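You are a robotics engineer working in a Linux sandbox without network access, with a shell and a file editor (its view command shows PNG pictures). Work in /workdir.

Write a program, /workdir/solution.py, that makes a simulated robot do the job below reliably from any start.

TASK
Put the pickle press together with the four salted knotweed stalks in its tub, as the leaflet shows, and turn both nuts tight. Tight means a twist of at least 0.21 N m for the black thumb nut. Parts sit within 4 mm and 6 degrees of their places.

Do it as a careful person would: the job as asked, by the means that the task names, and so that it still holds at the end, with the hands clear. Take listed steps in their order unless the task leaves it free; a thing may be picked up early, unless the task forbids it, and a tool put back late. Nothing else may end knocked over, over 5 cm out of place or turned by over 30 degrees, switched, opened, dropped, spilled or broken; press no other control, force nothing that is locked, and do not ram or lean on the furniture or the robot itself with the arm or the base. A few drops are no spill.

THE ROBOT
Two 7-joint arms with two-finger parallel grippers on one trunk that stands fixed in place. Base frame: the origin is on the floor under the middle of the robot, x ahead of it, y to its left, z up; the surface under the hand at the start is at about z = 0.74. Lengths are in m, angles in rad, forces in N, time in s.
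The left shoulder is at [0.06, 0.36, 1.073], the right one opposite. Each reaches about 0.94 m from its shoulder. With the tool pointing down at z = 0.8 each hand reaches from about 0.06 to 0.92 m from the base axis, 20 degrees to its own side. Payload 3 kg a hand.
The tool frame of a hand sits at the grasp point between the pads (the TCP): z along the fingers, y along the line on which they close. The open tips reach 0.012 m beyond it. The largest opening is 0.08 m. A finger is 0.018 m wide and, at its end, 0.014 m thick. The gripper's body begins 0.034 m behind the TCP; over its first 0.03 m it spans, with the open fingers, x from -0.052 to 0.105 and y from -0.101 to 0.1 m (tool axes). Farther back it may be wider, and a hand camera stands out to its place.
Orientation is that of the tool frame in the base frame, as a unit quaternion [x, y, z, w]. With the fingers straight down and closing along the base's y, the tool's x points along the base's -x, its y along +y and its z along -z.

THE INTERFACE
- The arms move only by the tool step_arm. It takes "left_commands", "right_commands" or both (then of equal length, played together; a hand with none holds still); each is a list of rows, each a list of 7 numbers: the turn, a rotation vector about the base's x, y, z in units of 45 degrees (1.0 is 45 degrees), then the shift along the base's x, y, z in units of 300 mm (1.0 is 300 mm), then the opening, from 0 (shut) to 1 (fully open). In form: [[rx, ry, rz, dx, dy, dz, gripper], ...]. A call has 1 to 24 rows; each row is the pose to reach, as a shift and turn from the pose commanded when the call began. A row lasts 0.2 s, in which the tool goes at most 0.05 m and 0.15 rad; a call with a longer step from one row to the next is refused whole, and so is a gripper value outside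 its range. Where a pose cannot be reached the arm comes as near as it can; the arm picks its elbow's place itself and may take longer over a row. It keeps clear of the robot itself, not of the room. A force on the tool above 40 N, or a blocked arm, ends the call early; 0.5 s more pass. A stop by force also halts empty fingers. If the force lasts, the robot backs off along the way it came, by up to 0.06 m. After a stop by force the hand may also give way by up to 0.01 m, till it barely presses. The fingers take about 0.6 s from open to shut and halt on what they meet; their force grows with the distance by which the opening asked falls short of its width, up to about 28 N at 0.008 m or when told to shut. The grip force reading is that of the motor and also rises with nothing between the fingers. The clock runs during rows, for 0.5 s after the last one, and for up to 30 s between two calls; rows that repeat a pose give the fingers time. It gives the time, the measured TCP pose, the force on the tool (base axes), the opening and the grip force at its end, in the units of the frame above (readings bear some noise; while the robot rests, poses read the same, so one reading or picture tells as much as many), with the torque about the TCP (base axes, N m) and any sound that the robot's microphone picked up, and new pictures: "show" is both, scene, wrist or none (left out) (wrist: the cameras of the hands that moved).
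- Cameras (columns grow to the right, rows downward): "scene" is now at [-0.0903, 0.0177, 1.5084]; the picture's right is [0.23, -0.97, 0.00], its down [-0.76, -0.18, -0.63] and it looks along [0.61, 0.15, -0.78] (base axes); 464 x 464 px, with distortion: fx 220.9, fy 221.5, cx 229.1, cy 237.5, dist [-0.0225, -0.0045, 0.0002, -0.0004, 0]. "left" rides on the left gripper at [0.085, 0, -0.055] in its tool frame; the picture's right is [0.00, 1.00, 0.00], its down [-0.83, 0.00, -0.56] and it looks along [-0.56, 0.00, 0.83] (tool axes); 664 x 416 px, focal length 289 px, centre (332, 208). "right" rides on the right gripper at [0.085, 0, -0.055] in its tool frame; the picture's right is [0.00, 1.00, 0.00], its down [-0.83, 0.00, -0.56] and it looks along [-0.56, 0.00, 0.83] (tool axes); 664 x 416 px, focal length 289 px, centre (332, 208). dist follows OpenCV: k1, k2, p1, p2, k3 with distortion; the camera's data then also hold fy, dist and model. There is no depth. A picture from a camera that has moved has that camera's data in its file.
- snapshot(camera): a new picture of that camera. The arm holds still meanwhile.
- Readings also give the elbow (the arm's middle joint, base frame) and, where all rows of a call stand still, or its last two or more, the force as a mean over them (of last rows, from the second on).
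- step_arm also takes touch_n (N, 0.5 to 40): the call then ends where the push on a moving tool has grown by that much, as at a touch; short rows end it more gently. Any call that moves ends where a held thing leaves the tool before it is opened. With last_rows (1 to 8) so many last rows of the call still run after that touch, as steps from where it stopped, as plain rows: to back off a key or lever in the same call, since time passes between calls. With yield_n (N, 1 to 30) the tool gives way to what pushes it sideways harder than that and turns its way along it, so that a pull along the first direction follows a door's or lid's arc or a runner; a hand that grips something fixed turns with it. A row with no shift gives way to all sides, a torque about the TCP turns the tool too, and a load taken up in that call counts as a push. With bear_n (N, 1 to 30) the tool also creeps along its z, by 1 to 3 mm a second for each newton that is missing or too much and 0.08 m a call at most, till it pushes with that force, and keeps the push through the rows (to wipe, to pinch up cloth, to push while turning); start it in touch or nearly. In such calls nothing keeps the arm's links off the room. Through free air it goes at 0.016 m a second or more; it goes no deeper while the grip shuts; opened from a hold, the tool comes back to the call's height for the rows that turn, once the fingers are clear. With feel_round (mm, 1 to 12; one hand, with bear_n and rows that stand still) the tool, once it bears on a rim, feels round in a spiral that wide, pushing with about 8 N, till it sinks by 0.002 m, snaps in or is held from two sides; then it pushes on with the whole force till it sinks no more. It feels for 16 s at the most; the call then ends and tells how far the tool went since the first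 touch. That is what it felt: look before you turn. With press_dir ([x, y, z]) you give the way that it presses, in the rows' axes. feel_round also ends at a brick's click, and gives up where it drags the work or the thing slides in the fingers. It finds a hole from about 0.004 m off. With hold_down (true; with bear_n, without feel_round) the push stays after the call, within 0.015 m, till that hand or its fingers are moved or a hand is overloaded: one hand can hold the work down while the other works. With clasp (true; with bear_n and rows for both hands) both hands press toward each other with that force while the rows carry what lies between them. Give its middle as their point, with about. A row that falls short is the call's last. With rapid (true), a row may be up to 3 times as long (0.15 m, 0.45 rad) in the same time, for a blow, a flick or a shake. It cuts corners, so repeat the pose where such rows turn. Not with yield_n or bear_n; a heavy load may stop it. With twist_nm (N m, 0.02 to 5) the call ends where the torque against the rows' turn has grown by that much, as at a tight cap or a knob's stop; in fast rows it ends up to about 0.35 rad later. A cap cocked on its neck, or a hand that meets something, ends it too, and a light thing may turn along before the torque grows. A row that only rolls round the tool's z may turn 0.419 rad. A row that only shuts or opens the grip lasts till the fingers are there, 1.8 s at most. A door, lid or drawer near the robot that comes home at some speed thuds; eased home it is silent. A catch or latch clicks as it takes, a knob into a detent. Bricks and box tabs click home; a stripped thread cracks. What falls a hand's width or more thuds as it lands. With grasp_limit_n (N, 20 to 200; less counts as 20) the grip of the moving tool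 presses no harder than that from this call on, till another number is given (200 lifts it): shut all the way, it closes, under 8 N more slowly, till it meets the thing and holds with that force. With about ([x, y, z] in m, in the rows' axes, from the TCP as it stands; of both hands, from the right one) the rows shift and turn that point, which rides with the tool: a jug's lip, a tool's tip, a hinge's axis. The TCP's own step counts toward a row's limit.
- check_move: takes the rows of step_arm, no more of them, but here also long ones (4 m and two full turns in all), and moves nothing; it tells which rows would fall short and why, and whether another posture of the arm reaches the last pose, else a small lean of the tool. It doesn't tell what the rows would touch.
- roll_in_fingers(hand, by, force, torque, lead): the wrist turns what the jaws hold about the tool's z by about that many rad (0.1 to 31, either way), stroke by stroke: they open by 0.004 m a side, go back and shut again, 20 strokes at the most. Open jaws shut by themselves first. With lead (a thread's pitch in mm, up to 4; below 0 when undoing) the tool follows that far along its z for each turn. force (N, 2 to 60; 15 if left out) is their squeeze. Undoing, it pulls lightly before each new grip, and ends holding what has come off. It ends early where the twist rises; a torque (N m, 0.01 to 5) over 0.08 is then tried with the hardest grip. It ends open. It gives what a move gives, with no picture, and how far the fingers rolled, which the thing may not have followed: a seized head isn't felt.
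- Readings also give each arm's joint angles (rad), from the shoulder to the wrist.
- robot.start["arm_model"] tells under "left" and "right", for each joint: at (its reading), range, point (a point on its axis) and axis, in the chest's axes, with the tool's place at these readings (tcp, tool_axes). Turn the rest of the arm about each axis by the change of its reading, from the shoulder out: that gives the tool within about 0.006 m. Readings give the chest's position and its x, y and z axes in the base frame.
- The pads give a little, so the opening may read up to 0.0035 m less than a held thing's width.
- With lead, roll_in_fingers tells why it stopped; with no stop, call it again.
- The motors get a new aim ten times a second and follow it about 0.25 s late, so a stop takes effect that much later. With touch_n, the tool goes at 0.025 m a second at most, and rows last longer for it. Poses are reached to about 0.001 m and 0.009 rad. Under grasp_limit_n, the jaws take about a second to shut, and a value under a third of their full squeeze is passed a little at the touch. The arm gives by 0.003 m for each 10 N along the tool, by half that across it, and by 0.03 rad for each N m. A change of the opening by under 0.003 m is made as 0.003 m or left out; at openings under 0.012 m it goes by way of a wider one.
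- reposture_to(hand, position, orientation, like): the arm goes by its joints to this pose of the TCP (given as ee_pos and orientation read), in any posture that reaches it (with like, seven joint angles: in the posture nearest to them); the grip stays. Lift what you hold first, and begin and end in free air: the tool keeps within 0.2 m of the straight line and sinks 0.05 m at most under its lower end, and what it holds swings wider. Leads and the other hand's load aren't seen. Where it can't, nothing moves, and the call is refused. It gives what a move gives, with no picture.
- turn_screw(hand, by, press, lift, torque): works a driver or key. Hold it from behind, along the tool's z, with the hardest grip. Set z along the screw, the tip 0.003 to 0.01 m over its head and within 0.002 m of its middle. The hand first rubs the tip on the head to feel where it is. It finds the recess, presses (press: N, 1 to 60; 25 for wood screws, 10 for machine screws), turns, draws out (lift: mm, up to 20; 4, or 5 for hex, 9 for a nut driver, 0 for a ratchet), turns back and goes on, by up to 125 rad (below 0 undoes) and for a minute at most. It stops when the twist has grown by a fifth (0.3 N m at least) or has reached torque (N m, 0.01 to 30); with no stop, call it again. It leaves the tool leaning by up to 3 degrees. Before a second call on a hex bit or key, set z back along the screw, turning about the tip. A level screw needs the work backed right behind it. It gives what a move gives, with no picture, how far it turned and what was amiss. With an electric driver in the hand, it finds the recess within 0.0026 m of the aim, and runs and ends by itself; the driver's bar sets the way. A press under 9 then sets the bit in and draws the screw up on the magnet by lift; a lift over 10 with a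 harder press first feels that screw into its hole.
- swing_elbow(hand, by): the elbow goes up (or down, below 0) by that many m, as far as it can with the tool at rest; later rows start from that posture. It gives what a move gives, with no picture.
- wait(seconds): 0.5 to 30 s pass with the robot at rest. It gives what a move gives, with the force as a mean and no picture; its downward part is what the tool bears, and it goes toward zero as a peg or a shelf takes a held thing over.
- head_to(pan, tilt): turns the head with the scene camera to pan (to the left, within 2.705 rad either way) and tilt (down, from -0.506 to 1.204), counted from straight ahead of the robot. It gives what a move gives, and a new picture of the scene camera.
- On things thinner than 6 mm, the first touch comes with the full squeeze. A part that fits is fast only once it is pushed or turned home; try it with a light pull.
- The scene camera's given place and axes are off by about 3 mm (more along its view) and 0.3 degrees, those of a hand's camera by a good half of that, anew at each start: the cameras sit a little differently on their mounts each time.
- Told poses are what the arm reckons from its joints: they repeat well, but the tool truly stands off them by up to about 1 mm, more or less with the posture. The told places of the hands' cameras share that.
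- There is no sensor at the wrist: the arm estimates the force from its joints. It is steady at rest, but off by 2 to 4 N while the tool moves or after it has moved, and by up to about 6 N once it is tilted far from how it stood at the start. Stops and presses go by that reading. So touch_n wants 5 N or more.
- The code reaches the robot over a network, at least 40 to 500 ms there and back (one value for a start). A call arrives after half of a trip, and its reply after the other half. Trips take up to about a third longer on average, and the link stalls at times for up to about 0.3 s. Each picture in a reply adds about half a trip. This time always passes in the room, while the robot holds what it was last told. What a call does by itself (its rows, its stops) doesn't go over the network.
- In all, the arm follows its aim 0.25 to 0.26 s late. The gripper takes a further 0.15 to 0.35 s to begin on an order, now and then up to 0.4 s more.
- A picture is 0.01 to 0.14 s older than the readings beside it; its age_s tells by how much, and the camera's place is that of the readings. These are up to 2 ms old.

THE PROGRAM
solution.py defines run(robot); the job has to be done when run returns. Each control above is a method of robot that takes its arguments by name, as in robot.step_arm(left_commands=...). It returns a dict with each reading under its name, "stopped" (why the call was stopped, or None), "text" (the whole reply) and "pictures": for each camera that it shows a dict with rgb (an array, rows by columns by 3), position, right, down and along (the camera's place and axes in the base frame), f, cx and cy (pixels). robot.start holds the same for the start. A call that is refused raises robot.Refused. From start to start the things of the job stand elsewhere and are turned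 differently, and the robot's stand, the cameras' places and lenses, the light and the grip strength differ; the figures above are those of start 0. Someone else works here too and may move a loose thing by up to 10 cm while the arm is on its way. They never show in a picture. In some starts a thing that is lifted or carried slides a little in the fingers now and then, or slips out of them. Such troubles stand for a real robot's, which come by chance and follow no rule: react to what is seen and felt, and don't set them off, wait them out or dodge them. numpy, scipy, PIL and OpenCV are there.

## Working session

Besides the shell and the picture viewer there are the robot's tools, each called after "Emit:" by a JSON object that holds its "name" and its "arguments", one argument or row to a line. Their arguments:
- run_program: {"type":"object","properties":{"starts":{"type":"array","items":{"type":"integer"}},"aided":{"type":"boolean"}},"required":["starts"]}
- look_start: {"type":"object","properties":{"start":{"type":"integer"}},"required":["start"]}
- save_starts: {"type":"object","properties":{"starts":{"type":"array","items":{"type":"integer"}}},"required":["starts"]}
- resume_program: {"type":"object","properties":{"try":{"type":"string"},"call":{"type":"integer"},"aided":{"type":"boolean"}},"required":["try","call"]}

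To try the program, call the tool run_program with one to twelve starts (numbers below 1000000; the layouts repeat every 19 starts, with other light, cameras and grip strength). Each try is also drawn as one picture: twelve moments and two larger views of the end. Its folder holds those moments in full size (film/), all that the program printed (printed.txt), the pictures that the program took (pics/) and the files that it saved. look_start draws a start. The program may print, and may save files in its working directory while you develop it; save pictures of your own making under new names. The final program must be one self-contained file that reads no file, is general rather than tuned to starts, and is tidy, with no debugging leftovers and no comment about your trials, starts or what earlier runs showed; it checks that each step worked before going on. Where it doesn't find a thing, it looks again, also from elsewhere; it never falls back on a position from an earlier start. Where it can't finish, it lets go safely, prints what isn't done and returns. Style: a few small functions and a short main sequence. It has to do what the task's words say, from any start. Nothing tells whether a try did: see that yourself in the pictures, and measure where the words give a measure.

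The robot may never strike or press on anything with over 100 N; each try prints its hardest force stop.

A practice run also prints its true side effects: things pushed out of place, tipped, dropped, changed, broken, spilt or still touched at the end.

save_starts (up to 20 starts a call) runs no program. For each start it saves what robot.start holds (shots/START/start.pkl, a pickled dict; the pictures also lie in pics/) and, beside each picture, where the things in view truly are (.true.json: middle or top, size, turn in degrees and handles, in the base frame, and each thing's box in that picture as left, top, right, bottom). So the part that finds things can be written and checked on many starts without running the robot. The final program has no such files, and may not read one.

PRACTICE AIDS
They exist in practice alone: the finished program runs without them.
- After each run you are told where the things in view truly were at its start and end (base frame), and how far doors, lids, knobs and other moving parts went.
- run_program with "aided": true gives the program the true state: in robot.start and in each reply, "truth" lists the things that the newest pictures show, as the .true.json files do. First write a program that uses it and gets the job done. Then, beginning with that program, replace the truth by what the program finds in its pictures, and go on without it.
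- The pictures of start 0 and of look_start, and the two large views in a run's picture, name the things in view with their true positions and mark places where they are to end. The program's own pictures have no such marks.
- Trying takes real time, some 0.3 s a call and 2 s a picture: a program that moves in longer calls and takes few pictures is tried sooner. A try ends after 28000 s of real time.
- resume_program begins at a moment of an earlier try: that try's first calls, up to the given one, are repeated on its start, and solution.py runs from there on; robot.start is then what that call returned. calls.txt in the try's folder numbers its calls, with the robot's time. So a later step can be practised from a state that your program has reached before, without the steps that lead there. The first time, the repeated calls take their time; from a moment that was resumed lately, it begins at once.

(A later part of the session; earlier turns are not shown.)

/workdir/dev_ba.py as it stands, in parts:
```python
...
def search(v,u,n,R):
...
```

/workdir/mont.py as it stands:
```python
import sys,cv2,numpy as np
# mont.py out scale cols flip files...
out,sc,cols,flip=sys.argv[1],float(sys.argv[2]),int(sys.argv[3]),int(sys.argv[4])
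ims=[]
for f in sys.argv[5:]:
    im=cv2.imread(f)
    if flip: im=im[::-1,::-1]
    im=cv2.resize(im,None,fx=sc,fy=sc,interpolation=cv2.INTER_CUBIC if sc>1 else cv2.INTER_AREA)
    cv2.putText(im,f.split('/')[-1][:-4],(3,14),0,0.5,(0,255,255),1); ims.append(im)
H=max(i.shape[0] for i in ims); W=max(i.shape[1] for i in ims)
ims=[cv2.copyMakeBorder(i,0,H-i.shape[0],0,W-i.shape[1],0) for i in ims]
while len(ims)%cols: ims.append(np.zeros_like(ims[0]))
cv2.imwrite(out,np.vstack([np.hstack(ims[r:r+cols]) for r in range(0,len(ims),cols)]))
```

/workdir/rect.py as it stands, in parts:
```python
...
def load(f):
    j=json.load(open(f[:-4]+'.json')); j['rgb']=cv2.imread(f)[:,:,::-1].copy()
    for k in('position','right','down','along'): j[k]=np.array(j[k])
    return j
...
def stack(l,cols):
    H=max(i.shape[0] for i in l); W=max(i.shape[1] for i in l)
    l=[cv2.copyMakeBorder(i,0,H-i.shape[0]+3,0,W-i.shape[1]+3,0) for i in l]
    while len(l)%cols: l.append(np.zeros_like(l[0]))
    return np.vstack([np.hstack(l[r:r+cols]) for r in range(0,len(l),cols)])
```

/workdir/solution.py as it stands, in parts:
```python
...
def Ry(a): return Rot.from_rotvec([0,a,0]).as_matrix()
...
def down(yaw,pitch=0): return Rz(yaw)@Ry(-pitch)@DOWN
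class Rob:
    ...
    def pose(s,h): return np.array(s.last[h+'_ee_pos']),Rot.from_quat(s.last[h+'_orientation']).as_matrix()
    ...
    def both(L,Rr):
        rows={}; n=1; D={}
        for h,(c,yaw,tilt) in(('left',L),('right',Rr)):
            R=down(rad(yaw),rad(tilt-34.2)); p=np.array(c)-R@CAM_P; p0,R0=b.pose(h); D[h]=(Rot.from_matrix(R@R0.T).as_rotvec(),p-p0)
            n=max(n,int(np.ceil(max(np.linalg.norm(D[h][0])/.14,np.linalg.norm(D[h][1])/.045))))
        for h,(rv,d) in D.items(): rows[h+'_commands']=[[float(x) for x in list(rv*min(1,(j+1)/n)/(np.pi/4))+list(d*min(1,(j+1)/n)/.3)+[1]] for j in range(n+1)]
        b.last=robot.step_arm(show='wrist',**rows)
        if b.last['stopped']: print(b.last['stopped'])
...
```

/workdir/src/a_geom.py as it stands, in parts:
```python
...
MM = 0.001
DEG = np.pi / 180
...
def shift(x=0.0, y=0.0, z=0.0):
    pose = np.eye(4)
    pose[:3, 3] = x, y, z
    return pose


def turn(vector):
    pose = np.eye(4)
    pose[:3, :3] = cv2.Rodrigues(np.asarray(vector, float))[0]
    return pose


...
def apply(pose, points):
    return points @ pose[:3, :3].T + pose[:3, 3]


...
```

```bash
cd /workdir && cat >> solution.py <<'E'
    if abs(robot.start['left_ee_pos'][0]-.5832)<2e-4:
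        log=open('log.txt','w')
        both(([.40,.30,1.06],0,34.2),([.40,-.50,1.06],0,34.2))
        p0,R0=b.pose('left')
        def row(p,R): return [float(x) for x in list(Rot.from_matrix(R@R0.T).as_rotvec()/(np.pi/4))+list((np.array(p)-p0)/.3)+[1]]
        for xy in((.25,.32),(.28,.32),(.32,.32),(.36,.32),(.28,.47),(.25,.1),(.24,-.05),(.3,-.2),(.78,.4),(.7,-.2)):
            for pitch in(15,0,-15,-30):
                for yaw in(0,-90):
                    R=Ry(-rad(pitch))@down(rad(yaw))
                    r=robot.check_move(left_commands=[row([*xy,z],R) for z in(.95,.90,.85,.80,.76)])
                    print(xy,pitch,yaw,r['text'][:260],file=log)
        print({k:v for k,v in r.items()},file=log)
        t=robot.wait(seconds=.5)['t']
        r=robot.reposture_to(hand='left',position=[.4,.45,1.0],orientation=[0,1,0,0],like=robot.start['left_joint angles']); print(r['t']-t,r['text'],file=log); t=r['t']
        r=robot.reposture_to(hand='left',position=[.28,.32,.9],orientation=[0,1,0,0]); print(r['t']-t,r['text'],file=log); t=r['t']
        log.close()
E
python3 - <<'E'
s=open('/workdir/solution.py').read()
s=s.replace("log=open('log.txt','w')","log=open('log.txt','w',buffering=1)")
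open('/workdir/solution.py','w').write(s)
E
```

```text
(no output)
```

Emit:
{"name": "run_program", "arguments": {
  "starts": [12,13,14,15,16,17,18]
}}

```text
start 12: the program ran to its end; ended at 56 s after 87 calls; force stops 0; side effects: none; picture: runs/008_start12/film.png
truly, at the start (base frame, m): press base middle [0.404, 0.002, 0.798], turned -89.0 degrees; pickle tub middle [0.471, 0.36, 0.771], turned 99.0 degrees; drain grid middle [0.319, 0.33, 0.758], turned -33.0 degrees; pressing plate middle [0.313, 0.201, 0.767], turned 0.0 degrees; salted knotweed stalk middle [0.398, 0.21, 0.757], turned -90.0 degrees; salted knotweed stalk middle [0.553, 0.092, 0.748], turned -92.0 degrees; salted knotweed stalk middle [0.454, 0.21, 0.757], turned -90.0 degrees; salted knotweed stalk middle [0.608, 0.203, 0.749], turned 72.0 degrees; press bar middle [0.381, -0.251, 0.757], turned 6.0 degrees; bamboo sleeve middle [0.491, -0.362, 0.771], turned 128.0 degrees; bamboo sleeve middle [0.409, -0.182, 0.78], turned -84.0 degrees; black thumb nut middle [0.333, -0.171, 0.757], turned -40.0 degrees; black thumb nut middle [0.273, -0.089, 0.748], turned -102.0 degrees; pickle press leaflet middle [0.715, -0.021, 0.873], turned -88.0 degrees; fittings board middle [0.377, -0.216, 0.753], turned -84.0 degrees; pickling board middle [0.385, 0.285, 0.749], turned -90.0 degrees
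truly, at the end (base frame, m): press base middle [0.404, 0.002, 0.798], turned -89.0 degrees; pickle tub middle [0.471, 0.36, 0.771], turned 99.0 degrees; drain grid middle [0.319, 0.33, 0.758], turned -33.0 degrees; pressing plate middle [0.313, 0.201, 0.767], turned 0.0 degrees; salted knotweed stalk middle [0.398, 0.21, 0.757], turned -90.0 degrees; salted knotweed stalk middle [0.553, 0.092, 0.748], turned -92.0 degrees; salted knotweed stalk middle [0.454, 0.21, 0.757], turned -90.0 degrees; salted knotweed stalk middle [0.608, 0.203, 0.749], turned 72.0 degrees; press bar middle [0.381, -0.251, 0.757], turned 6.0 degrees; bamboo sleeve middle [0.491, -0.362, 0.771], turned 128.0 degrees; bamboo sleeve middle [0.409, -0.182, 0.78], turned -84.0 degrees; black thumb nut middle [0.333, -0.171, 0.757], turned -40.0 degrees; black thumb nut middle [0.273, -0.089, 0.748], turned -102.0 degrees; pickling board middle [0.385, 0.285, 0.749], turned -90.0 degrees; fittings board middle [0.377, -0.216, 0.753], turned -84.0 degrees

start 13: the program ran to its end; ended at 6 s after 3 calls; force stops 0; side effects: none; picture: runs/008_start13/film.png
truly, at the start (base frame, m): press base middle [0.391, -0.057, 0.798], turned -95.0 degrees; pickle tub middle [0.607, 0.34, 0.762], turned 118.0 degrees; drain grid middle [0.303, 0.345, 0.758], turned -66.0 degrees; pressing plate middle [0.298, 0.181, 0.767], turned -167.0 degrees; salted knotweed stalk middle [0.398, 0.16, 0.757], turned -90.0 degrees; salted knotweed stalk middle [0.426, 0.16, 0.757], turned -90.0 degrees; salted knotweed stalk middle [0.454, 0.16, 0.757], turned -90.0 degrees; salted knotweed stalk middle [0.552, 0.182, 0.748], turned -109.0 degrees; press bar middle [0.385, -0.295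, 0.757], turned 0.0 degrees; bamboo sleeve middle [0.497, -0.112, 0.771], turned -61.0 degrees; bamboo sleeve middle [0.42, -0.23, 0.78], turned -90.0 degrees; black thumb nut middle [0.354, -0.211, 0.757], turned 135.0 degrees; black thumb nut middle [0.265, -0.135, 0.748], turned -173.0 degrees; pickle press leaflet middle [0.718, -0.074, 0.873], turned -97.0 degrees; fittings board middle [0.385, -0.26, 0.753], turned -90.0 degrees; pickling board middle [0.385, 0.235, 0.749], turned -90.0 degrees
truly, at the end (base frame, m): press base middle [0.391, -0.057, 0.798], turned -95.0 degrees; pickle tub middle [0.607, 0.34, 0.762], turned 118.0 degrees; drain grid middle [0.303, 0.345, 0.758], turned -66.0 degrees; pressing plate middle [0.298, 0.181, 0.767], turned -167.0 degrees; salted knotweed stalk middle [0.398, 0.16, 0.757], turned -90.0 degrees; salted knotweed stalk middle [0.426, 0.16, 0.757], turned -90.0 degrees; salted knotweed stalk middle [0.454, 0.16, 0.757], turned -90.0 degrees; salted knotweed stalk middle [0.552, 0.182, 0.748], turned -109.0 degrees; press bar middle [0.385, -0.295, 0.757], turned 0.0 degrees; bamboo sleeve middle [0.497, -0.112, 0.771], turned -61.0 degrees; bamboo sleeve middle [0.42, -0.23, 0.78], turned -90.0 degrees; black thumb nut middle [0.354, -0.211, 0.757], turned 135.0 degrees; black thumb nut middle [0.265, -0.135, 0.748], turned -173.0 degrees; fittings board middle [0.385, -0.26, 0.753], turned -90.0 degrees; pickling board middle [0.385, 0.235, 0.749], turned -90.0 degrees; pickle press leaflet middle [0.718, -0.074, 0.873], turned -97.0 degrees

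start 14: the program ran to its end; ended at 6 s after 3 calls; force stops 0; side effects: none; picture: runs/008_start14/film.png
truly, at the start (base frame, m): press base middle [0.546, -0.102, 0.798], turned -98.0 degrees; pickle tub middle [0.783, 0.281, 0.762], turned 132.0 degrees; drain grid middle [0.51, 0.328, 0.758], turned 113.0 degrees; pressing plate middle [0.452, 0.12, 0.767], turned -33.0 degrees; salted knotweed stalk middle [0.548, 0.11, 0.757], turned -90.0 degrees; salted knotweed stalk middle [0.576, 0.11, 0.757], turned -90.0 degrees; salted knotweed stalk middle [0.717, 0.102, 0.749], turned -125.0 degrees; salted knotweed stalk middle [0.673, -0.018, 0.748], turned -46.0 degrees; press bar middle [0.539, -0.357, 0.757], turned 7.0 degrees; bamboo sleeve middle [0.693, -0.278, 0.75], turned -83.0 degrees; bamboo sleeve middle [0.566, -0.288, 0.78], turned -83.0 degrees; black thumb nut middle [0.502, -0.296, 0.757], turned 97.0 degrees; black thumb nut middle [0.409, -0.035, 0.748], turned 10.0 degrees; fittings board middle [0.535, -0.322, 0.753], turned -83.0 degrees; pickling board middle [0.535, 0.185, 0.749], turned -90.0 degrees; pickle press leaflet middle [0.826, -0.108, 0.873], turned -89.0 degrees
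truly, at the end (base frame, m): press base middle [0.546, -0.102, 0.798], turned -98.0 degrees; pickle tub middle [0.783, 0.281, 0.762], turned 132.0 degrees; drain grid middle [0.51, 0.328, 0.758], turned 113.0 degrees; pressing plate middle [0.452, 0.12, 0.767], turned -33.0 degrees; salted knotweed stalk middle [0.548, 0.11, 0.757], turned -90.0 degrees; salted knotweed stalk middle [0.576, 0.11, 0.757], turned -90.0 degrees; salted knotweed stalk middle [0.717, 0.102, 0.749], turned -125.0 degrees; salted knotweed stalk middle [0.673, -0.018, 0.748], turned -46.0 degrees; press bar middle [0.539, -0.357, 0.757], turned 7.0 degrees; bamboo sleeve middle [0.693, -0.278, 0.75], turned -83.0 degrees; bamboo sleeve middle [0.566, -0.288, 0.78], turned -83.0 degrees; black thumb nut middle [0.502, -0.296, 0.757], turned 97.0 degrees; black thumb nut middle [0.409, -0.035, 0.748], turned 10.0 degrees; fittings board middle [0.535, -0.322, 0.753], turned -83.0 degrees; pickling board middle [0.535, 0.185, 0.749], turned -90.0 degrees; pickle press leaflet middle [0.826, -0.108, 0.873], turned -89.0 degrees

start 15: the program ran to its end; ended at 8 s after 3 calls; force stops 0; side effects: none; picture: runs/008_start15/film.png
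truly, at the start (base frame, m): press base middle [0.372, -0.114, 0.798], turned 171.0 degrees; pickle tub middle [0.53, 0.292, 0.77], turned -82.0 degrees; drain grid middle [0.391, 0.33, 0.758], turned -179.0 degrees; pressing plate middle [0.303, 0.176, 0.767], turned 14.0 degrees; salted knotweed stalk middle [0.43, 0.131, 0.757], turned -80.0 degrees; salted knotweed stalk middle [0.458, 0.136, 0.757], turned -80.0 degrees; salted knotweed stalk middle [0.486, 0.141, 0.757], turned -80.0 degrees; salted knotweed stalk middle [0.513, 0.146, 0.757], turned -80.0 degrees; press bar middle [0.385, -0.345, 0.757], turned 0.0 degrees; bamboo sleeve middle [0.535, -0.129, 0.771], turned -153.0 degrees; bamboo sleeve middle [0.396, -0.295, 0.78], turned -40.0 degrees; black thumb nut middle [0.336, -0.273, 0.757], turned 0.0 degrees; black thumb nut middle [0.345, -0.437, 0.748], turned -50.0 degrees; fittings board middle [0.385, -0.31, 0.753], turned -90.0 degrees; pickle press leaflet middle [0.685, -0.143, 0.873], turned -91.0 degrees; pickling board middle [0.404, 0.203, 0.749], turned -80.0 degrees
truly, at the end (base frame, m): press base middle [0.372, -0.114, 0.798], turned 171.0 degrees; pickle tub middle [0.53, 0.292, 0.77], turned -82.0 degrees; drain grid middle [0.391, 0.33, 0.758], turned -179.0 degrees; pressing plate middle [0.303, 0.176, 0.767], turned 14.0 degrees; salted knotweed stalk middle [0.43, 0.131, 0.757], turned -80.0 degrees; salted knotweed stalk middle [0.458, 0.136, 0.757], turned -80.0 degrees; salted knotweed stalk middle [0.486, 0.141, 0.757], turned -80.0 degrees; salted knotweed stalk middle [0.513, 0.146, 0.757], turned -80.0 degrees; press bar middle [0.385, -0.345, 0.757], turned 0.0 degrees; bamboo sleeve middle [0.535, -0.129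, 0.771], turned -153.0 degrees; bamboo sleeve middle [0.396, -0.295, 0.78], turned -40.0 degrees; black thumb nut middle [0.336, -0.273, 0.757], turned 0.0 degrees; black thumb nut middle [0.345, -0.437, 0.748], turned -50.0 degrees; fittings board middle [0.385, -0.31, 0.753], turned -90.0 degrees; pickling board middle [0.404, 0.203, 0.749], turned -80.0 degrees; pickle press leaflet middle [0.685, -0.143, 0.873], turned -91.0 degrees

start 16: the program ran to its end; ended at 6 s after 3 calls; force stops 0; side effects: none; picture: runs/008_start16/film.png
truly, at the start (base frame, m): press base middle [0.45, -0.11, 0.798], turned -83.0 degrees; pickle tub middle [0.499, 0.26, 0.771], turned -90.0 degrees; drain grid middle [0.369, 0.26, 0.758], turned -90.0 degrees; pressing plate middle [0.356, 0.08, 0.767], turned 9.0 degrees; salted knotweed stalk middle [0.448, 0.11, 0.757], turned -90.0 degrees; salted knotweed stalk middle [0.587, 0.065, 0.748], turned -110.0 degrees; salted knotweed stalk middle [0.613, 0.214, 0.748], turned 146.0 degrees; salted knotweed stalk middle [0.592, -0.16, 0.748], turned -76.0 degrees; press bar middle [0.429, -0.352, 0.757], turned -179.0 degrees; bamboo sleeve middle [0.594, -0.24, 0.771], turned 151.0 degrees; bamboo sleeve middle [0.468, -0.277, 0.78], turned -89.0 degrees; black thumb nut middle [0.405, -0.299, 0.757], turned 63.0 degrees; black thumb nut middle [0.333, -0.154, 0.748], turned 48.0 degrees; fittings board middle [0.433, -0.308, 0.753], turned -89.0 degrees; pickle press leaflet middle [0.754, -0.124, 0.873], turned -82.0 degrees; pickling board middle [0.435, 0.185, 0.749], turned -90.0 degrees
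truly, at the end (base frame, m): press base middle [0.45, -0.11, 0.798], turned -83.0 degrees; pickle tub middle [0.499, 0.26, 0.771], turned -90.0 degrees; drain grid middle [0.369, 0.26, 0.758], turned -90.0 degrees; pressing plate middle [0.356, 0.08, 0.767], turned 9.0 degrees; salted knotweed stalk middle [0.448, 0.11, 0.757], turned -90.0 degrees; salted knotweed stalk middle [0.587, 0.065, 0.748], turned -110.0 degrees; salted knotweed stalk middle [0.613, 0.214, 0.748], turned 146.0 degrees; salted knotweed stalk middle [0.592, -0.16, 0.748], turned -76.0 degrees; press bar middle [0.429, -0.352, 0.757], turned -179.0 degrees; bamboo sleeve middle [0.594, -0.24, 0.771], turned 151.0 degrees; bamboo sleeve middle [0.468, -0.277, 0.78], turned -89.0 degrees; black thumb nut middle [0.405, -0.299, 0.757], turned 63.0 degrees; black thumb nut middle [0.333, -0.154, 0.748], turned 48.0 degrees; fittings board middle [0.433, -0.308, 0.753], turned -89.0 degrees; pickling board middle [0.435, 0.185, 0.749], turned -90.0 degrees; pickle press leaflet middle [0.754, -0.124, 0.873], turned -82.0 degrees

start 17: the program ran to its end; ended at 7 s after 3 calls; force stops 0; side effects: none; picture: runs/008_start17/film.png
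truly, at the start (base frame, m): press base middle [0.462, -0.116, 0.798], turned -90.0 degrees; pickle tub middle [0.505, 0.296, 0.771], turned 180.0 degrees; drain grid middle [0.344, 0.284, 0.758], turned -138.0 degrees; pressing plate middle [0.353, 0.116, 0.767], turned 75.0 degrees; salted knotweed stalk middle [0.567, -0.039, 0.748], turned -65.0 degrees; salted knotweed stalk middle [0.476, 0.11, 0.757], turned -90.0 degrees; salted knotweed stalk middle [0.57, 0.152, 0.756], turned -172.0 degrees; salted knotweed stalk middle [0.604, 0.206, 0.748], turned 34.0 degrees; press bar middle [0.435, -0.345, 0.757], turned 0.0 degrees; bamboo sleeve middle [0.585, -0.118, 0.771], turned 29.0 degrees; bamboo sleeve middle [0.47, -0.28, 0.78], turned -90.0 degrees; black thumb nut middle [0.423, -0.289, 0.757], turned -85.0 degrees; black thumb nut middle [0.33, -0.158, 0.748], turned -85.0 degrees; fittings board middle [0.435, -0.31, 0.753], turned -90.0 degrees; pickle press leaflet middle [0.757, -0.102, 0.873], turned -98.0 degrees; pickling board middle [0.435, 0.185, 0.749], turned -90.0 degrees
truly, at the end (base frame, m): press base middle [0.462, -0.116, 0.798], turned -90.0 degrees; pickle tub middle [0.505, 0.296, 0.771], turned 180.0 degrees; drain grid middle [0.344, 0.284, 0.758], turned -138.0 degrees; pressing plate middle [0.353, 0.116, 0.767], turned 75.0 degrees; salted knotweed stalk middle [0.567, -0.039, 0.748], turned -65.0 degrees; salted knotweed stalk middle [0.476, 0.11, 0.757], turned -90.0 degrees; salted knotweed stalk middle [0.57, 0.152, 0.756], turned -172.0 degrees; salted knotweed stalk middle [0.604, 0.206, 0.748], turned 34.0 degrees; press bar middle [0.435, -0.345, 0.757], turned 0.0 degrees; bamboo sleeve middle [0.585,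 -0.118, 0.771], turned 29.0 degrees; bamboo sleeve middle [0.47, -0.28, 0.78], turned -90.0 degrees; black thumb nut middle [0.423, -0.289, 0.757], turned -85.0 degrees; black thumb nut middle [0.33, -0.158, 0.748], turned -85.0 degrees; fittings board middle [0.435, -0.31, 0.753], turned -90.0 degrees; pickling board middle [0.435, 0.185, 0.749], turned -90.0 degrees; pickle press leaflet middle [0.757, -0.102, 0.873], turned -98.0 degrees

start 18: the program ran to its end; ended at 7 s after 3 calls; force stops 0; side effects: none; picture: runs/008_start18/film.png
truly, at the start (base frame, m): press base middle [0.535, -0.055, 0.798], turned -92.0 degrees; pickle tub middle [0.691, 0.316, 0.769], turned 155.0 degrees; drain grid middle [0.475, 0.398, 0.757], turned 172.0 degrees; pressing plate middle [0.454, 0.175, 0.767], turned 12.0 degrees; salted knotweed stalk middle [0.549, 0.164, 0.757], turned -91.0 degrees; salted knotweed stalk middle [0.577, 0.164, 0.757], turned -91.0 degrees; salted knotweed stalk middle [0.717, 0.169, 0.749], turned -75.0 degrees; salted knotweed stalk middle [0.688, 0.122, 0.749], turned -91.0 degrees; press bar middle [0.541, -0.286, 0.757], turned 3.0 degrees; bamboo sleeve middle [0.651, -0.118, 0.771], turned -68.0 degrees; bamboo sleeve middle [0.573, -0.219, 0.78], turned -87.0 degrees; black thumb nut middle [0.494, -0.22, 0.757], turned 78.0 degrees; black thumb nut middle [0.422, -0.019, 0.748], turned 155.0 degrees; pickling board middle [0.537, 0.239, 0.749], turned -91.0 degrees; fittings board middle [0.539, -0.251, 0.753], turned -87.0 degrees; pickle press leaflet middle [0.839, -0.057, 0.873], turned -91.0 degrees
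truly, at the end (base frame, m): press base middle [0.535, -0.055, 0.798], turned -92.0 degrees; pickle tub middle [0.691, 0.316, 0.769], turned 155.0 degrees; drain grid middle [0.475, 0.398, 0.757], turned 172.0 degrees; pressing plate middle [0.454, 0.175, 0.767], turned 12.0 degrees; salted knotweed stalk middle [0.549, 0.164, 0.757], turned -91.0 degrees; salted knotweed stalk middle [0.577, 0.164, 0.757], turned -91.0 degrees; salted knotweed stalk middle [0.717, 0.169, 0.749], turned -75.0 degrees; salted knotweed stalk middle [0.688, 0.122, 0.749], turned -91.0 degrees; press bar middle [0.541, -0.286, 0.757], turned 3.0 degrees; bamboo sleeve middle [0.651, -0.118, 0.771], turned -68.0 degrees; bamboo sleeve middle [0.573, -0.219, 0.78], turned -87.0 degrees; black thumb nut middle [0.494, -0.22, 0.757], turned 78.0 degrees; black thumb nut middle [0.422, -0.019, 0.748], turned 155.0 degrees; fittings board middle [0.539, -0.251, 0.753], turned -87.0 degrees; pickling board middle [0.537, 0.239, 0.749], turned -91.0 degrees
```

```bash
cd /workdir && python3 - <<'E'
import re
L=open('runs/008_start12/log.txt').read().split('\n')
cur=None
for l in L[:80]:
    m=re.match(r'(\(.*?\)) (\S+) (\S+) (.*)',l)
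    if m.group(1)!=cur: cur=m.group(1); print('\n',cur,end=': ')
    t=m.group(4)
    if 'fall short' in t:
        r=re.search(r'short: row ([\d, ]+)\(row \d+: (.*?);',t)
        print(f'[{m.group(2)},{m.group(3)}:{r.group(1).replace(" ","")} {r.group(2)[:38]}]' if r else t,end=' ')
    else: print(f'[{m.group(2)},{m.group(3)} ok]',end=' ')
print()
print('\n'.join(l[:900] for l in L[80:]))
print([l for l in L[:80] if 'short' in l][:3]); print([l for l in L[:80] if 'short' not in l][:1])
E
```

```text
 (0.25, 0.32): [15,0:1,2,3,4,5 joint 4 at its end (1 is at the should] [15,-90:1,2,3,4,5 the arm would meet the robot's body] [0,0:1,2,3,4,5 joint 2, 4 at its end (1 is at the sho] [0,-90:1,2,3,4,5 the arm would meet the robot's body] [-15,0:2,3,4,5 the arm would meet the robot's body] [-15,-90:2,3,4,5 the arm would meet the robot's body] [-30,0 ok] [-30,-90 ok] 
 (0.28, 0.32): [15,0:1,2,3,4,5 joint 4 at its end (1 is at the should] [15,-90:1,2,3,4,5 joint 2, 4 at its end (1 is at the sho] [0,0:1,2,3,4,5 joint 4 at its end (1 is at the should] [0,-90:1,2,3,4,5 the arm would meet the robot's body] [-15,0 ok] [-15,-90 ok] [-30,0 ok] [-30,-90 ok] 
 (0.32, 0.32): [15,0:1,2,3,4,5 joint 4 at its end (1 is at the should] [15,-90:1,2,3,4,5 the arm would meet the robot's body] [0,0 ok] [0,-90 ok] [-15,0 ok] [-15,-90 ok] [-30,0 ok] [-30,-90 ok] 
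 (0.36, 0.32): [15,0:2,3 joint 2, 4 at its end (1 is at the sho] [15,-90:2,3,4 joint 2, 4 at its end (1 is at the sho] [0,0 ok] [0,-90 ok] [-15,0 ok] [-15,-90 ok] [-30,0 ok] [-30,-90 ok] 
 (0.28, 0.47): [15,0:1,2,3,4,5 joint 2, 4 at its end (1 is at the sho] [15,-90:1,2,3,4,5 joint 2, 4 at its end (1 is at the sho] [0,0:2,3,4,5 joint 2, 4 at its end (1 is at the sho] [0,-90:2,3,4,5 joint 2, 4 at its end (1 is at the sho] [-15,0 ok] [-15,-90 ok] [-30,0 ok] [-30,-90 ok] 
 (0.25, 0.1): [15,0 ok] [15,-90 ok] [0,0 ok] [0,-90 ok] [-15,0 ok] [-15,-90 ok] [-30,0 ok] [-30,-90 ok] 
 (0.24, -0.05): [15,0 ok] [15,-90 ok] [0,0 ok] [0,-90 ok] [-15,0 ok] [-15,-90 ok] [-30,0 ok] [-30,-90 ok] 
 (0.3, -0.2): [15,0 ok] [15,-90 ok] [0,0 ok] [0,-90 ok] [-15,0 ok] [-15,-90 ok] [-30,0 ok] [-30,-90 ok] 
 (0.78, 0.4): [15,0 ok] [15,-90 ok] [0,0 ok] [0,-90 ok] [-15,0 ok] [-15,-90 ok] [-30,0:1,2,3,4,5 the arm is stretched] [-30,-90:1,2,3,4,5 the arm is stretched] 
 (0.7, -0.2): [15,0:1,2,3,4,5 the arm is stretched] [15,-90:1,2,3,4,5 the arm is stretched] [0,0:1,2,3,4,5 the arm is stretched] [0,-90:1,2,3,4,5 the arm is stretched] [-15,0:1,2,3,4,5 the arm is stretched] [-15,-90:1,2,3,4,5 the arm is stretched] [-30,0:1,2,3,4,5 the arm is stretched] [-30,-90:1,2,3,4,5 the arm is stretched] 
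{'stopped': None, 'text': 'left hand would fall short: row 1, 2, 3, 4, 5 (row 1: the arm is stretched; short by 0.128 m and 0.384 rad; no clear posture reaches the last pose from here)', 'left hand would fall short': 'row 1, 2, 3, 4, 5 (row 1: the arm is stretched; short by 0.128 m and 0.384 rad; no clear posture reaches the last pose from here)', 'pictures': {}}
2.0 t: 50.4
left_ee_pos: [0.4, 0.4505, 0.9997]
left_orientation: [0.0, 1.0, -0.001, 0.0]
left_wrist_force: [-0.6, 0.0, 0.1]
left_wrist_torque: [0.19, 0.0, -0.2]
left_gripper_width: 0.0801
left_gripper_force: 0.0
left_joint angles: [0.183, -0.567, -0.461, 2.77, -0.305, 0.915, -0.023]
left_elbow: [-0.0389, 0.4158, 1.3791]
right_ee_pos: [0.4847, -0.4996, 1.0052]
right_orientation: [-0.003, 1.0, -0.002, -0.002]
right_wrist_force: [-1.7, 0.9, 1.2]
right_wrist_torque: [-0.15, -0.5, -0.02]
right_gripper_width: 0.0801
right_gripper_force: 0.1
right_joint angles: [-0.152, -0.215, -0.164, 2.491, -0.051, 0.864, -0.283]
right_elbow: [0.07, -0.3748, 1.3992]
chest position: [-0.0002, -0.0, 1.0729]
chest axes: [[1.0, 0.0002, 0.0001], [-0.0002, 1.0, 0.0], [-0.0001, 0.0, 1.0]]
head pan, tilt: [0.143, 1.129]
5.200000000000003 t: 55.6
left_ee_pos: [0.2799, 0.3206, 0.9001]
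left_orientation: [0.001, 1.0, 0.001, 0.003]
left_wrist_force: [-0.3, 0.6, -0.1]
left_wrist_torque: [0.12, -0.08, -0.24]
left_gripper_width: 0.0801
left_gripper_force: 0.1
left_joint angles: [1.356, -0.272, -1.011, 2.759, 2.7, -0.571, -2.403]
left_elbow: [0.119, 0.4169, 1.3889]
right_ee_pos: [0.4847, -0.5, 1.0052]
right_orientation: [-0.002, 1.0, -0.002, -0.001]
right_wrist_force: [-1.1, 1.3, -0.6]
right_wrist_torque: [-0.18, -0.3, 0.02]
right_gripper_width: 0.0801
right_gripper_force: 0.0
right_joint angles: [-0.152, -0.215, -0.164, 2.491, -0.051, 0.864, -0.283]
right_elbow: [0.07, -0.3748, 1.3992]
chest position: [-0.0001, -0.0, 1.0729]
chest axes: [[1.0, 0.0, 0.0], [0.0, 1.0, 0.0], [0.0, 0.0, 1.0]]
head pan, tilt: [0.143, 1.129]

['(0.25, 0.32) 15 0 left hand would fall short: row 1, 2, 3, 4, 5 (row 1: joint 4 at its end (1 is at the shoulder); short by 0.083 m and 0.087 rad; no clear posture reaches the last pose from here; it does with the tool turned by [0.0, 0.524, 0.0] rad about the base axes)', "(0.25, 0.32) 15 -90 left hand would fall short: row 1, 2, 3, 4, 5 (row 1: the arm would meet the robot's body; short by 0.088 m and 0.576 rad; no clear posture reaches the last pose from here; it does with the tool turned by [0.0, 0.524, 0.0] rad about the base axes)", '(0.25, 0.32) 0 0 left hand would fall short: row 1, 2, 3, 4, 5 (row 1: joint 2, 4 at its end (1 is at the shoulder); short by 0.043 m and 0.0 rad; no clear posture reaches the last pose from here; it does with the tool turned by [-0.192, 0.192, 0.0] rad about the base axes)']
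['(0.25, 0.32) -30 0 every row is in reach']
```

```bash
cd /workdir && python3 mont.py v/s0.png 1 3 0 shots/{0,8,11,14,15,10}/pics/000_scene.png
```

```text
(no output)
```

View /workdir/v/s0.png

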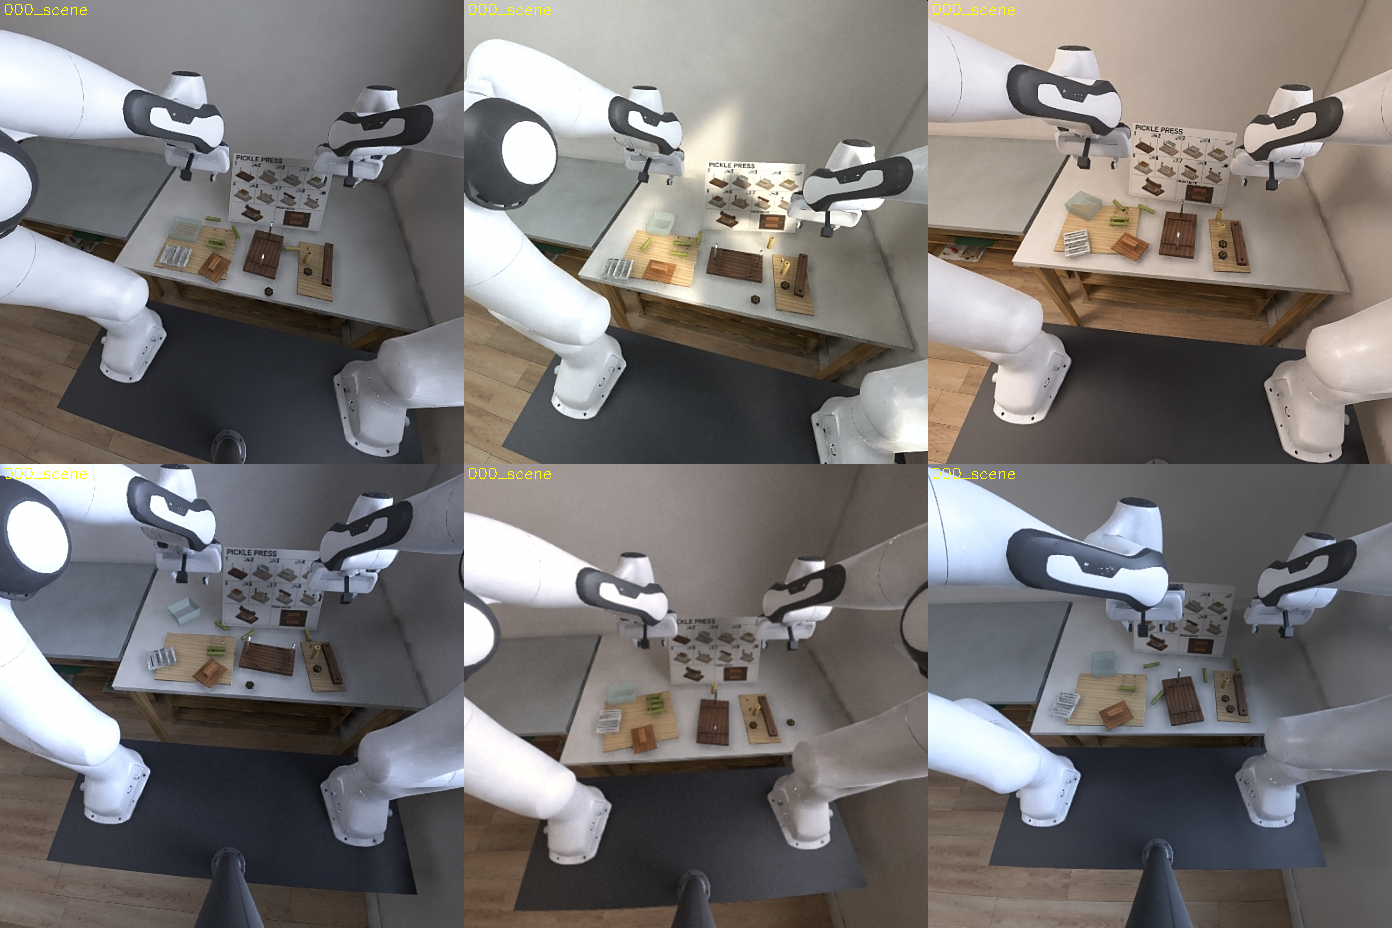

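```bash
mkdir -p /workdir/dev && cd /workdir && cat > dev/data.py <<'E'
import json,glob,cv2,numpy as np
NAME={'press base':'base','pickle tub':'tub','drain grid':'grid','pressing plate':'plate','salted knotweed stalk':'stalk','press bar':'bar','bamboo sleeve':'sleeve','black thumb nut':'nut','pickle press leaflet':'leaflet','pickling board':'board','fittings board':'tray'}
def pic(f):
    j=json.load(open(f[:-4]+'.json')); j['rgb']=cv2.imread(f)[:,:,::-1].copy(); return j
def rundir(i): return f'/workdir/runs/{"007" if i<12 else "008"}_start{i}'
def truth(i): return [dict(t,kind=NAME[t['name']]) for t in json.load(open(f'/workdir/shots/{i}/pics/000_scene.true.json'))['things']]
E
cat > dev/col.py <<'E'
import sys; sys.path.insert(0,'dev')
from data import *
exec(open('src/a_geom.py').read())
import collections
C=collections.defaultdict(list)
def wb(L):
    c=L[::4,::4].reshape(-1,3); c=np.stack([c[:,0]-c[:,1],c[:,2]-c[:,1],c.mean(1)],1)
    m=np.array([0,0,np.percentile(c[:,2],65)])
    for s in(.2,.12,.08,.06,.05):
        w=np.exp(-.5*(((c-m)/[s,s,.4])**2).sum(1)); m=w@c/w.sum()
    return m
for i in range(19):
    out=[]
    for n in('001','002','003'):
      for h in('left','right'):
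        p=pic(f'{rundir(i)}/pics/{n}_{h}.png'); L=np.log(cv2.GaussianBlur(p['rgb'].astype(np.float32),(0,0),1)+4); m=wb(L); out.append(m.round(2))
        F=np.stack([L[...,0]-L[...,1],L[...,2]-L[...,1],L.mean(2)],-1)-m
        for t in truth(i):
            k=t['kind']; T=shift(*t['centre'])@turn([0,0,t['yaw']*DEG]); top=t['size'][2]/2/MM
            P={'base':[(x,y,-38) for x in(-40,0,40,95,-95) for y in(-35,35)],'tub':[(x,y,-20) for x in(-35,0,35) for y in(-25,25)],'grid':[(x,y,z) for x,z in((0,9),(26,2.4),(-26,2.4)) for y in(-20,20)],
               'plate':[(x,y,-10) for x in(-45,45) for y in(-35,35)]+[(0,0,18)],'stalk':[(x,0,0) for x in(-25,0,25)],'bar':[(x,0,8) for x in(-60,-20,20,60)],'sleeve':[(0,0,z) for z in(-15,0,15)] if t['tilt']<20 else [(0,0,0)],
               'nut':[(12*np.cos(a),12*np.sin(a),7.5) for a in range(6)],'board':[(0,y,0) for y in(-100,0,100)],'tray':[(x,100,-4) for x in (-20,0,20)]}.get(k)
            if P is None: continue
            Xw=apply(T,np.array(P)*MM)-p['position']; z=Xw@p['along']; u=p['cx']+p['f']*(Xw@p['right'])/z; v=p['cy']+p['f']*(Xw@p['down'])/z
            for a,b in zip(u,v):
                if 2<a<660 and 2<b<285: C[k if k!='tub' or t['centre'][2]>.765 else 'tubT'].append((*F[int(b+.5),int(a+.5)],i))
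    if i<8: print(i,out)
im=np.full((800,1400,3),255,np.uint8)
cols=dict(base=(0,0,100),tub=(200,200,0),tubT=(255,0,0),grid=(150,150,150),plate=(0,100,255),stalk=(0,180,0),bar=(120,0,120),sleeve=(0,210,230),nut=(0,0,0),board=(200,150,255),tray=(200,100,255))
for k,c in C.items():
    c=np.array(c); print(k,len(c),np.percentile(c[:,:3],[5,50,95],axis=0).T.round(2).tolist())
    for r,b,l,_ in c:
        cv2.circle(im,(int(250+r*600),int(100-b*600)),2,cols[k],-1); cv2.circle(im,(int(950+r*600),int(150-l*350)),2,cols[k],-1)
cv2.imwrite('v/s0.png',im)
E
python3 dev/col.py
```

```text
0 [array([-0.01,  0.03,  5.01]), array([-0.07,  0.05,  4.88]), array([-0.01,  0.04,  5.09]), array([-0.07,  0.05,  4.81]), array([-0.01,  0.03,  5.  ]), array([-0.07,  0.05,  4.88])]
1 [array([ 0.08, -0.08,  4.95]), array([ 0.08, -0.06,  5.01]), array([ 0.08, -0.08,  5.17]), array([ 0.07, -0.05,  5.06]), array([ 0.08, -0.08,  5.07]), array([ 0.08, -0.06,  4.9 ])]
2 [array([ 0.01, -0.02,  5.15]), array([-0.01, -0.02,  4.73]), array([ 0.01, -0.01,  5.15]), array([-0.03,  0.  ,  4.78]), array([ 0.01, -0.02,  5.19]), array([-0.01, -0.02,  4.68])]
3 [array([ 0.08, -0.07,  4.66]), array([ 0.14, -0.13,  4.41]), array([ 0.05, -0.03,  5.04]), array([ 0.13, -0.11,  4.53]), array([ 0.07, -0.06,  4.93]), array([ 0.14, -0.13,  4.49])]
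4 [array([ 0.06, -0.05,  4.74]), array([ 0.12, -0.11,  4.47]), array([ 0.06, -0.05,  4.97]), array([ 0.12, -0.11,  4.47]), array([ 0.06, -0.05,  4.89]), array([ 0.13, -0.12,  4.27])]
5 [array([ 0.07, -0.06,  5.15]), array([ 0.09, -0.07,  4.9 ]), array([ 0.07, -0.05,  5.11]), array([ 0.09, -0.07,  4.83]), array([ 0.07, -0.06,  5.2 ]), array([ 0.09, -0.07,  4.8 ])]
6 [array([ 0.02, -0.04,  4.69]), array([ 0.06, -0.06,  4.93]), array([ 0.02, -0.03,  4.85]), array([ 0.06, -0.07,  4.82]), array([ 0.02, -0.04,  4.79]), array([ 0.06, -0.07,  4.89])]
7 [array([ 0.08, -0.09,  4.73]), array([ 0.05, -0.09,  4.62]), array([ 0.06, -0.06,  5.05]), array([ 0.05, -0.08,  4.62]), array([ 0.08, -0.09,  4.87]), array([ 0.05, -0.08,  4.53])]
base 523 [[0.05, 0.21, 0.28], [-0.2, -0.11, 0.05], [-0.91, -0.52, -0.11]]
tub 234 [[-0.07, 0.04, 0.06], [-0.15, -0.1, -0.01], [-0.29, -0.13, 0.11]]
plate 223 [[0.16, 0.31, 0.38], [-0.39, -0.26, -0.05], [-0.61, -0.34, 0.04]]
stalk 498 [[-0.07, -0.04, -0.01], [-0.65, -0.57, -0.34], [-0.64, -0.38, -0.04]]
sleeve 219 [[0.08, 0.13, 0.19], [-0.61, -0.4, -0.3], [-1.46, -0.27, 0.32]]
board 120 [[0.04, 0.12, 0.28], [-0.31, -0.21, -0.13], [-0.65, -0.05, 0.14]]
bar 182 [[0.1, 0.23, 0.3], [-0.23, -0.14, -0.0], [-0.96, -0.62, -0.32]]
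nut 544 [[-0.05, 0.0, 0.13], [-0.27, 0.04, 0.11], [-1.21, -0.87, 0.03]]
tray 108 [[0.1, 0.14, 0.23], [-0.28, -0.22, -0.16], [-0.84, -0.19, 0.15]]
grid 232 [[-0.04, -0.01, 0.01], [-0.02, 0.0, 0.04], [-0.19, 0.25, 0.48]]
tubT 12 [[-0.03, -0.03, -0.02], [-0.03, -0.02, -0.02], [-0.23, -0.12, -0.05]]
```

View /workdir/v/s0.png

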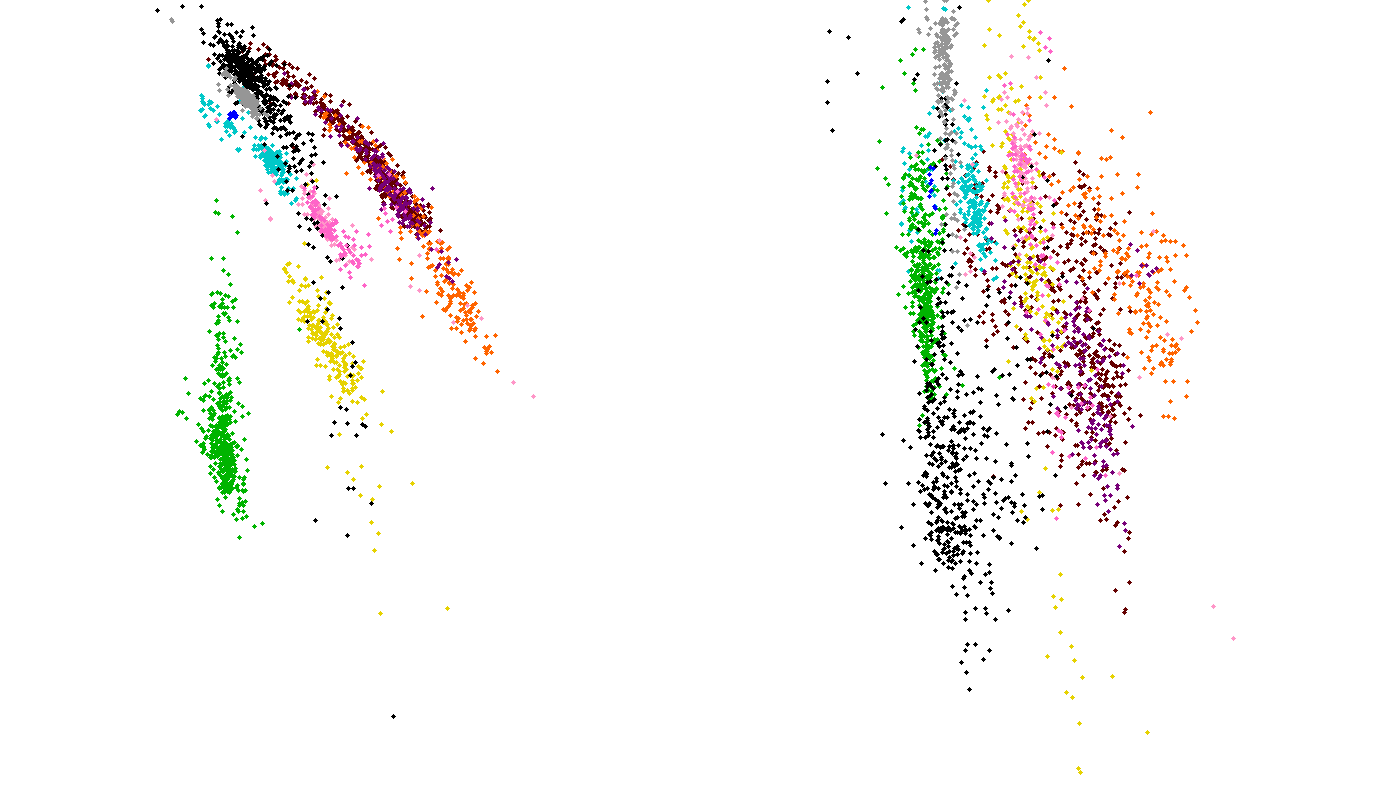

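```bash
cd /workdir && cat > dev/col2.py <<'E'
import sys; sys.path.insert(0,'dev')
from data import *
def wb(L):
    c=L[::4,::4].reshape(-1,3); c=np.stack([c[:,0]-c[:,1],c[:,2]-c[:,1],c.mean(1)],1)
    m=np.array([0,0,np.percentile(c[:,2],65)])
    for s in(.2,.12,.08,.06,.05):
        w=np.exp(-.5*(((c-m)/[s,s,.4])**2).sum(1)); m=w@c/w.sum()
    return m
rows=[]
for i,n in((8,'001_left'),(14,'001_left'),(13,'001_left'),(10,'002_right'),(9,'002_right')):
    p=pic(f'{rundir(i)}/pics/{n}.png'); L=np.log(cv2.GaussianBlur(p['rgb'].astype(np.float32),(0,0),1)+4); m=wb(L)
    F=np.stack([L[...,0]-L[...,1],L[...,2]-L[...,1],L.mean(2)],-1)-m
    a=F[...,0]+.55*F[...,1]; y=-F[...,1]
    g=lambda v: np.repeat(np.clip(v,0,255).astype(np.uint8)[...,None],3,2)
    rows.append(np.hstack([im[::-1,::-1] for im in(p['rgb'][:,:,::-1],g(128+a*1000),g(60+y*400))]))
cv2.imwrite('v/s0.png',cv2.resize(np.vstack(rows),None,fx=.7,fy=.7,interpolation=cv2.INTER_AREA))
E
python3 dev/col2.py
```

```text
(no output)
```

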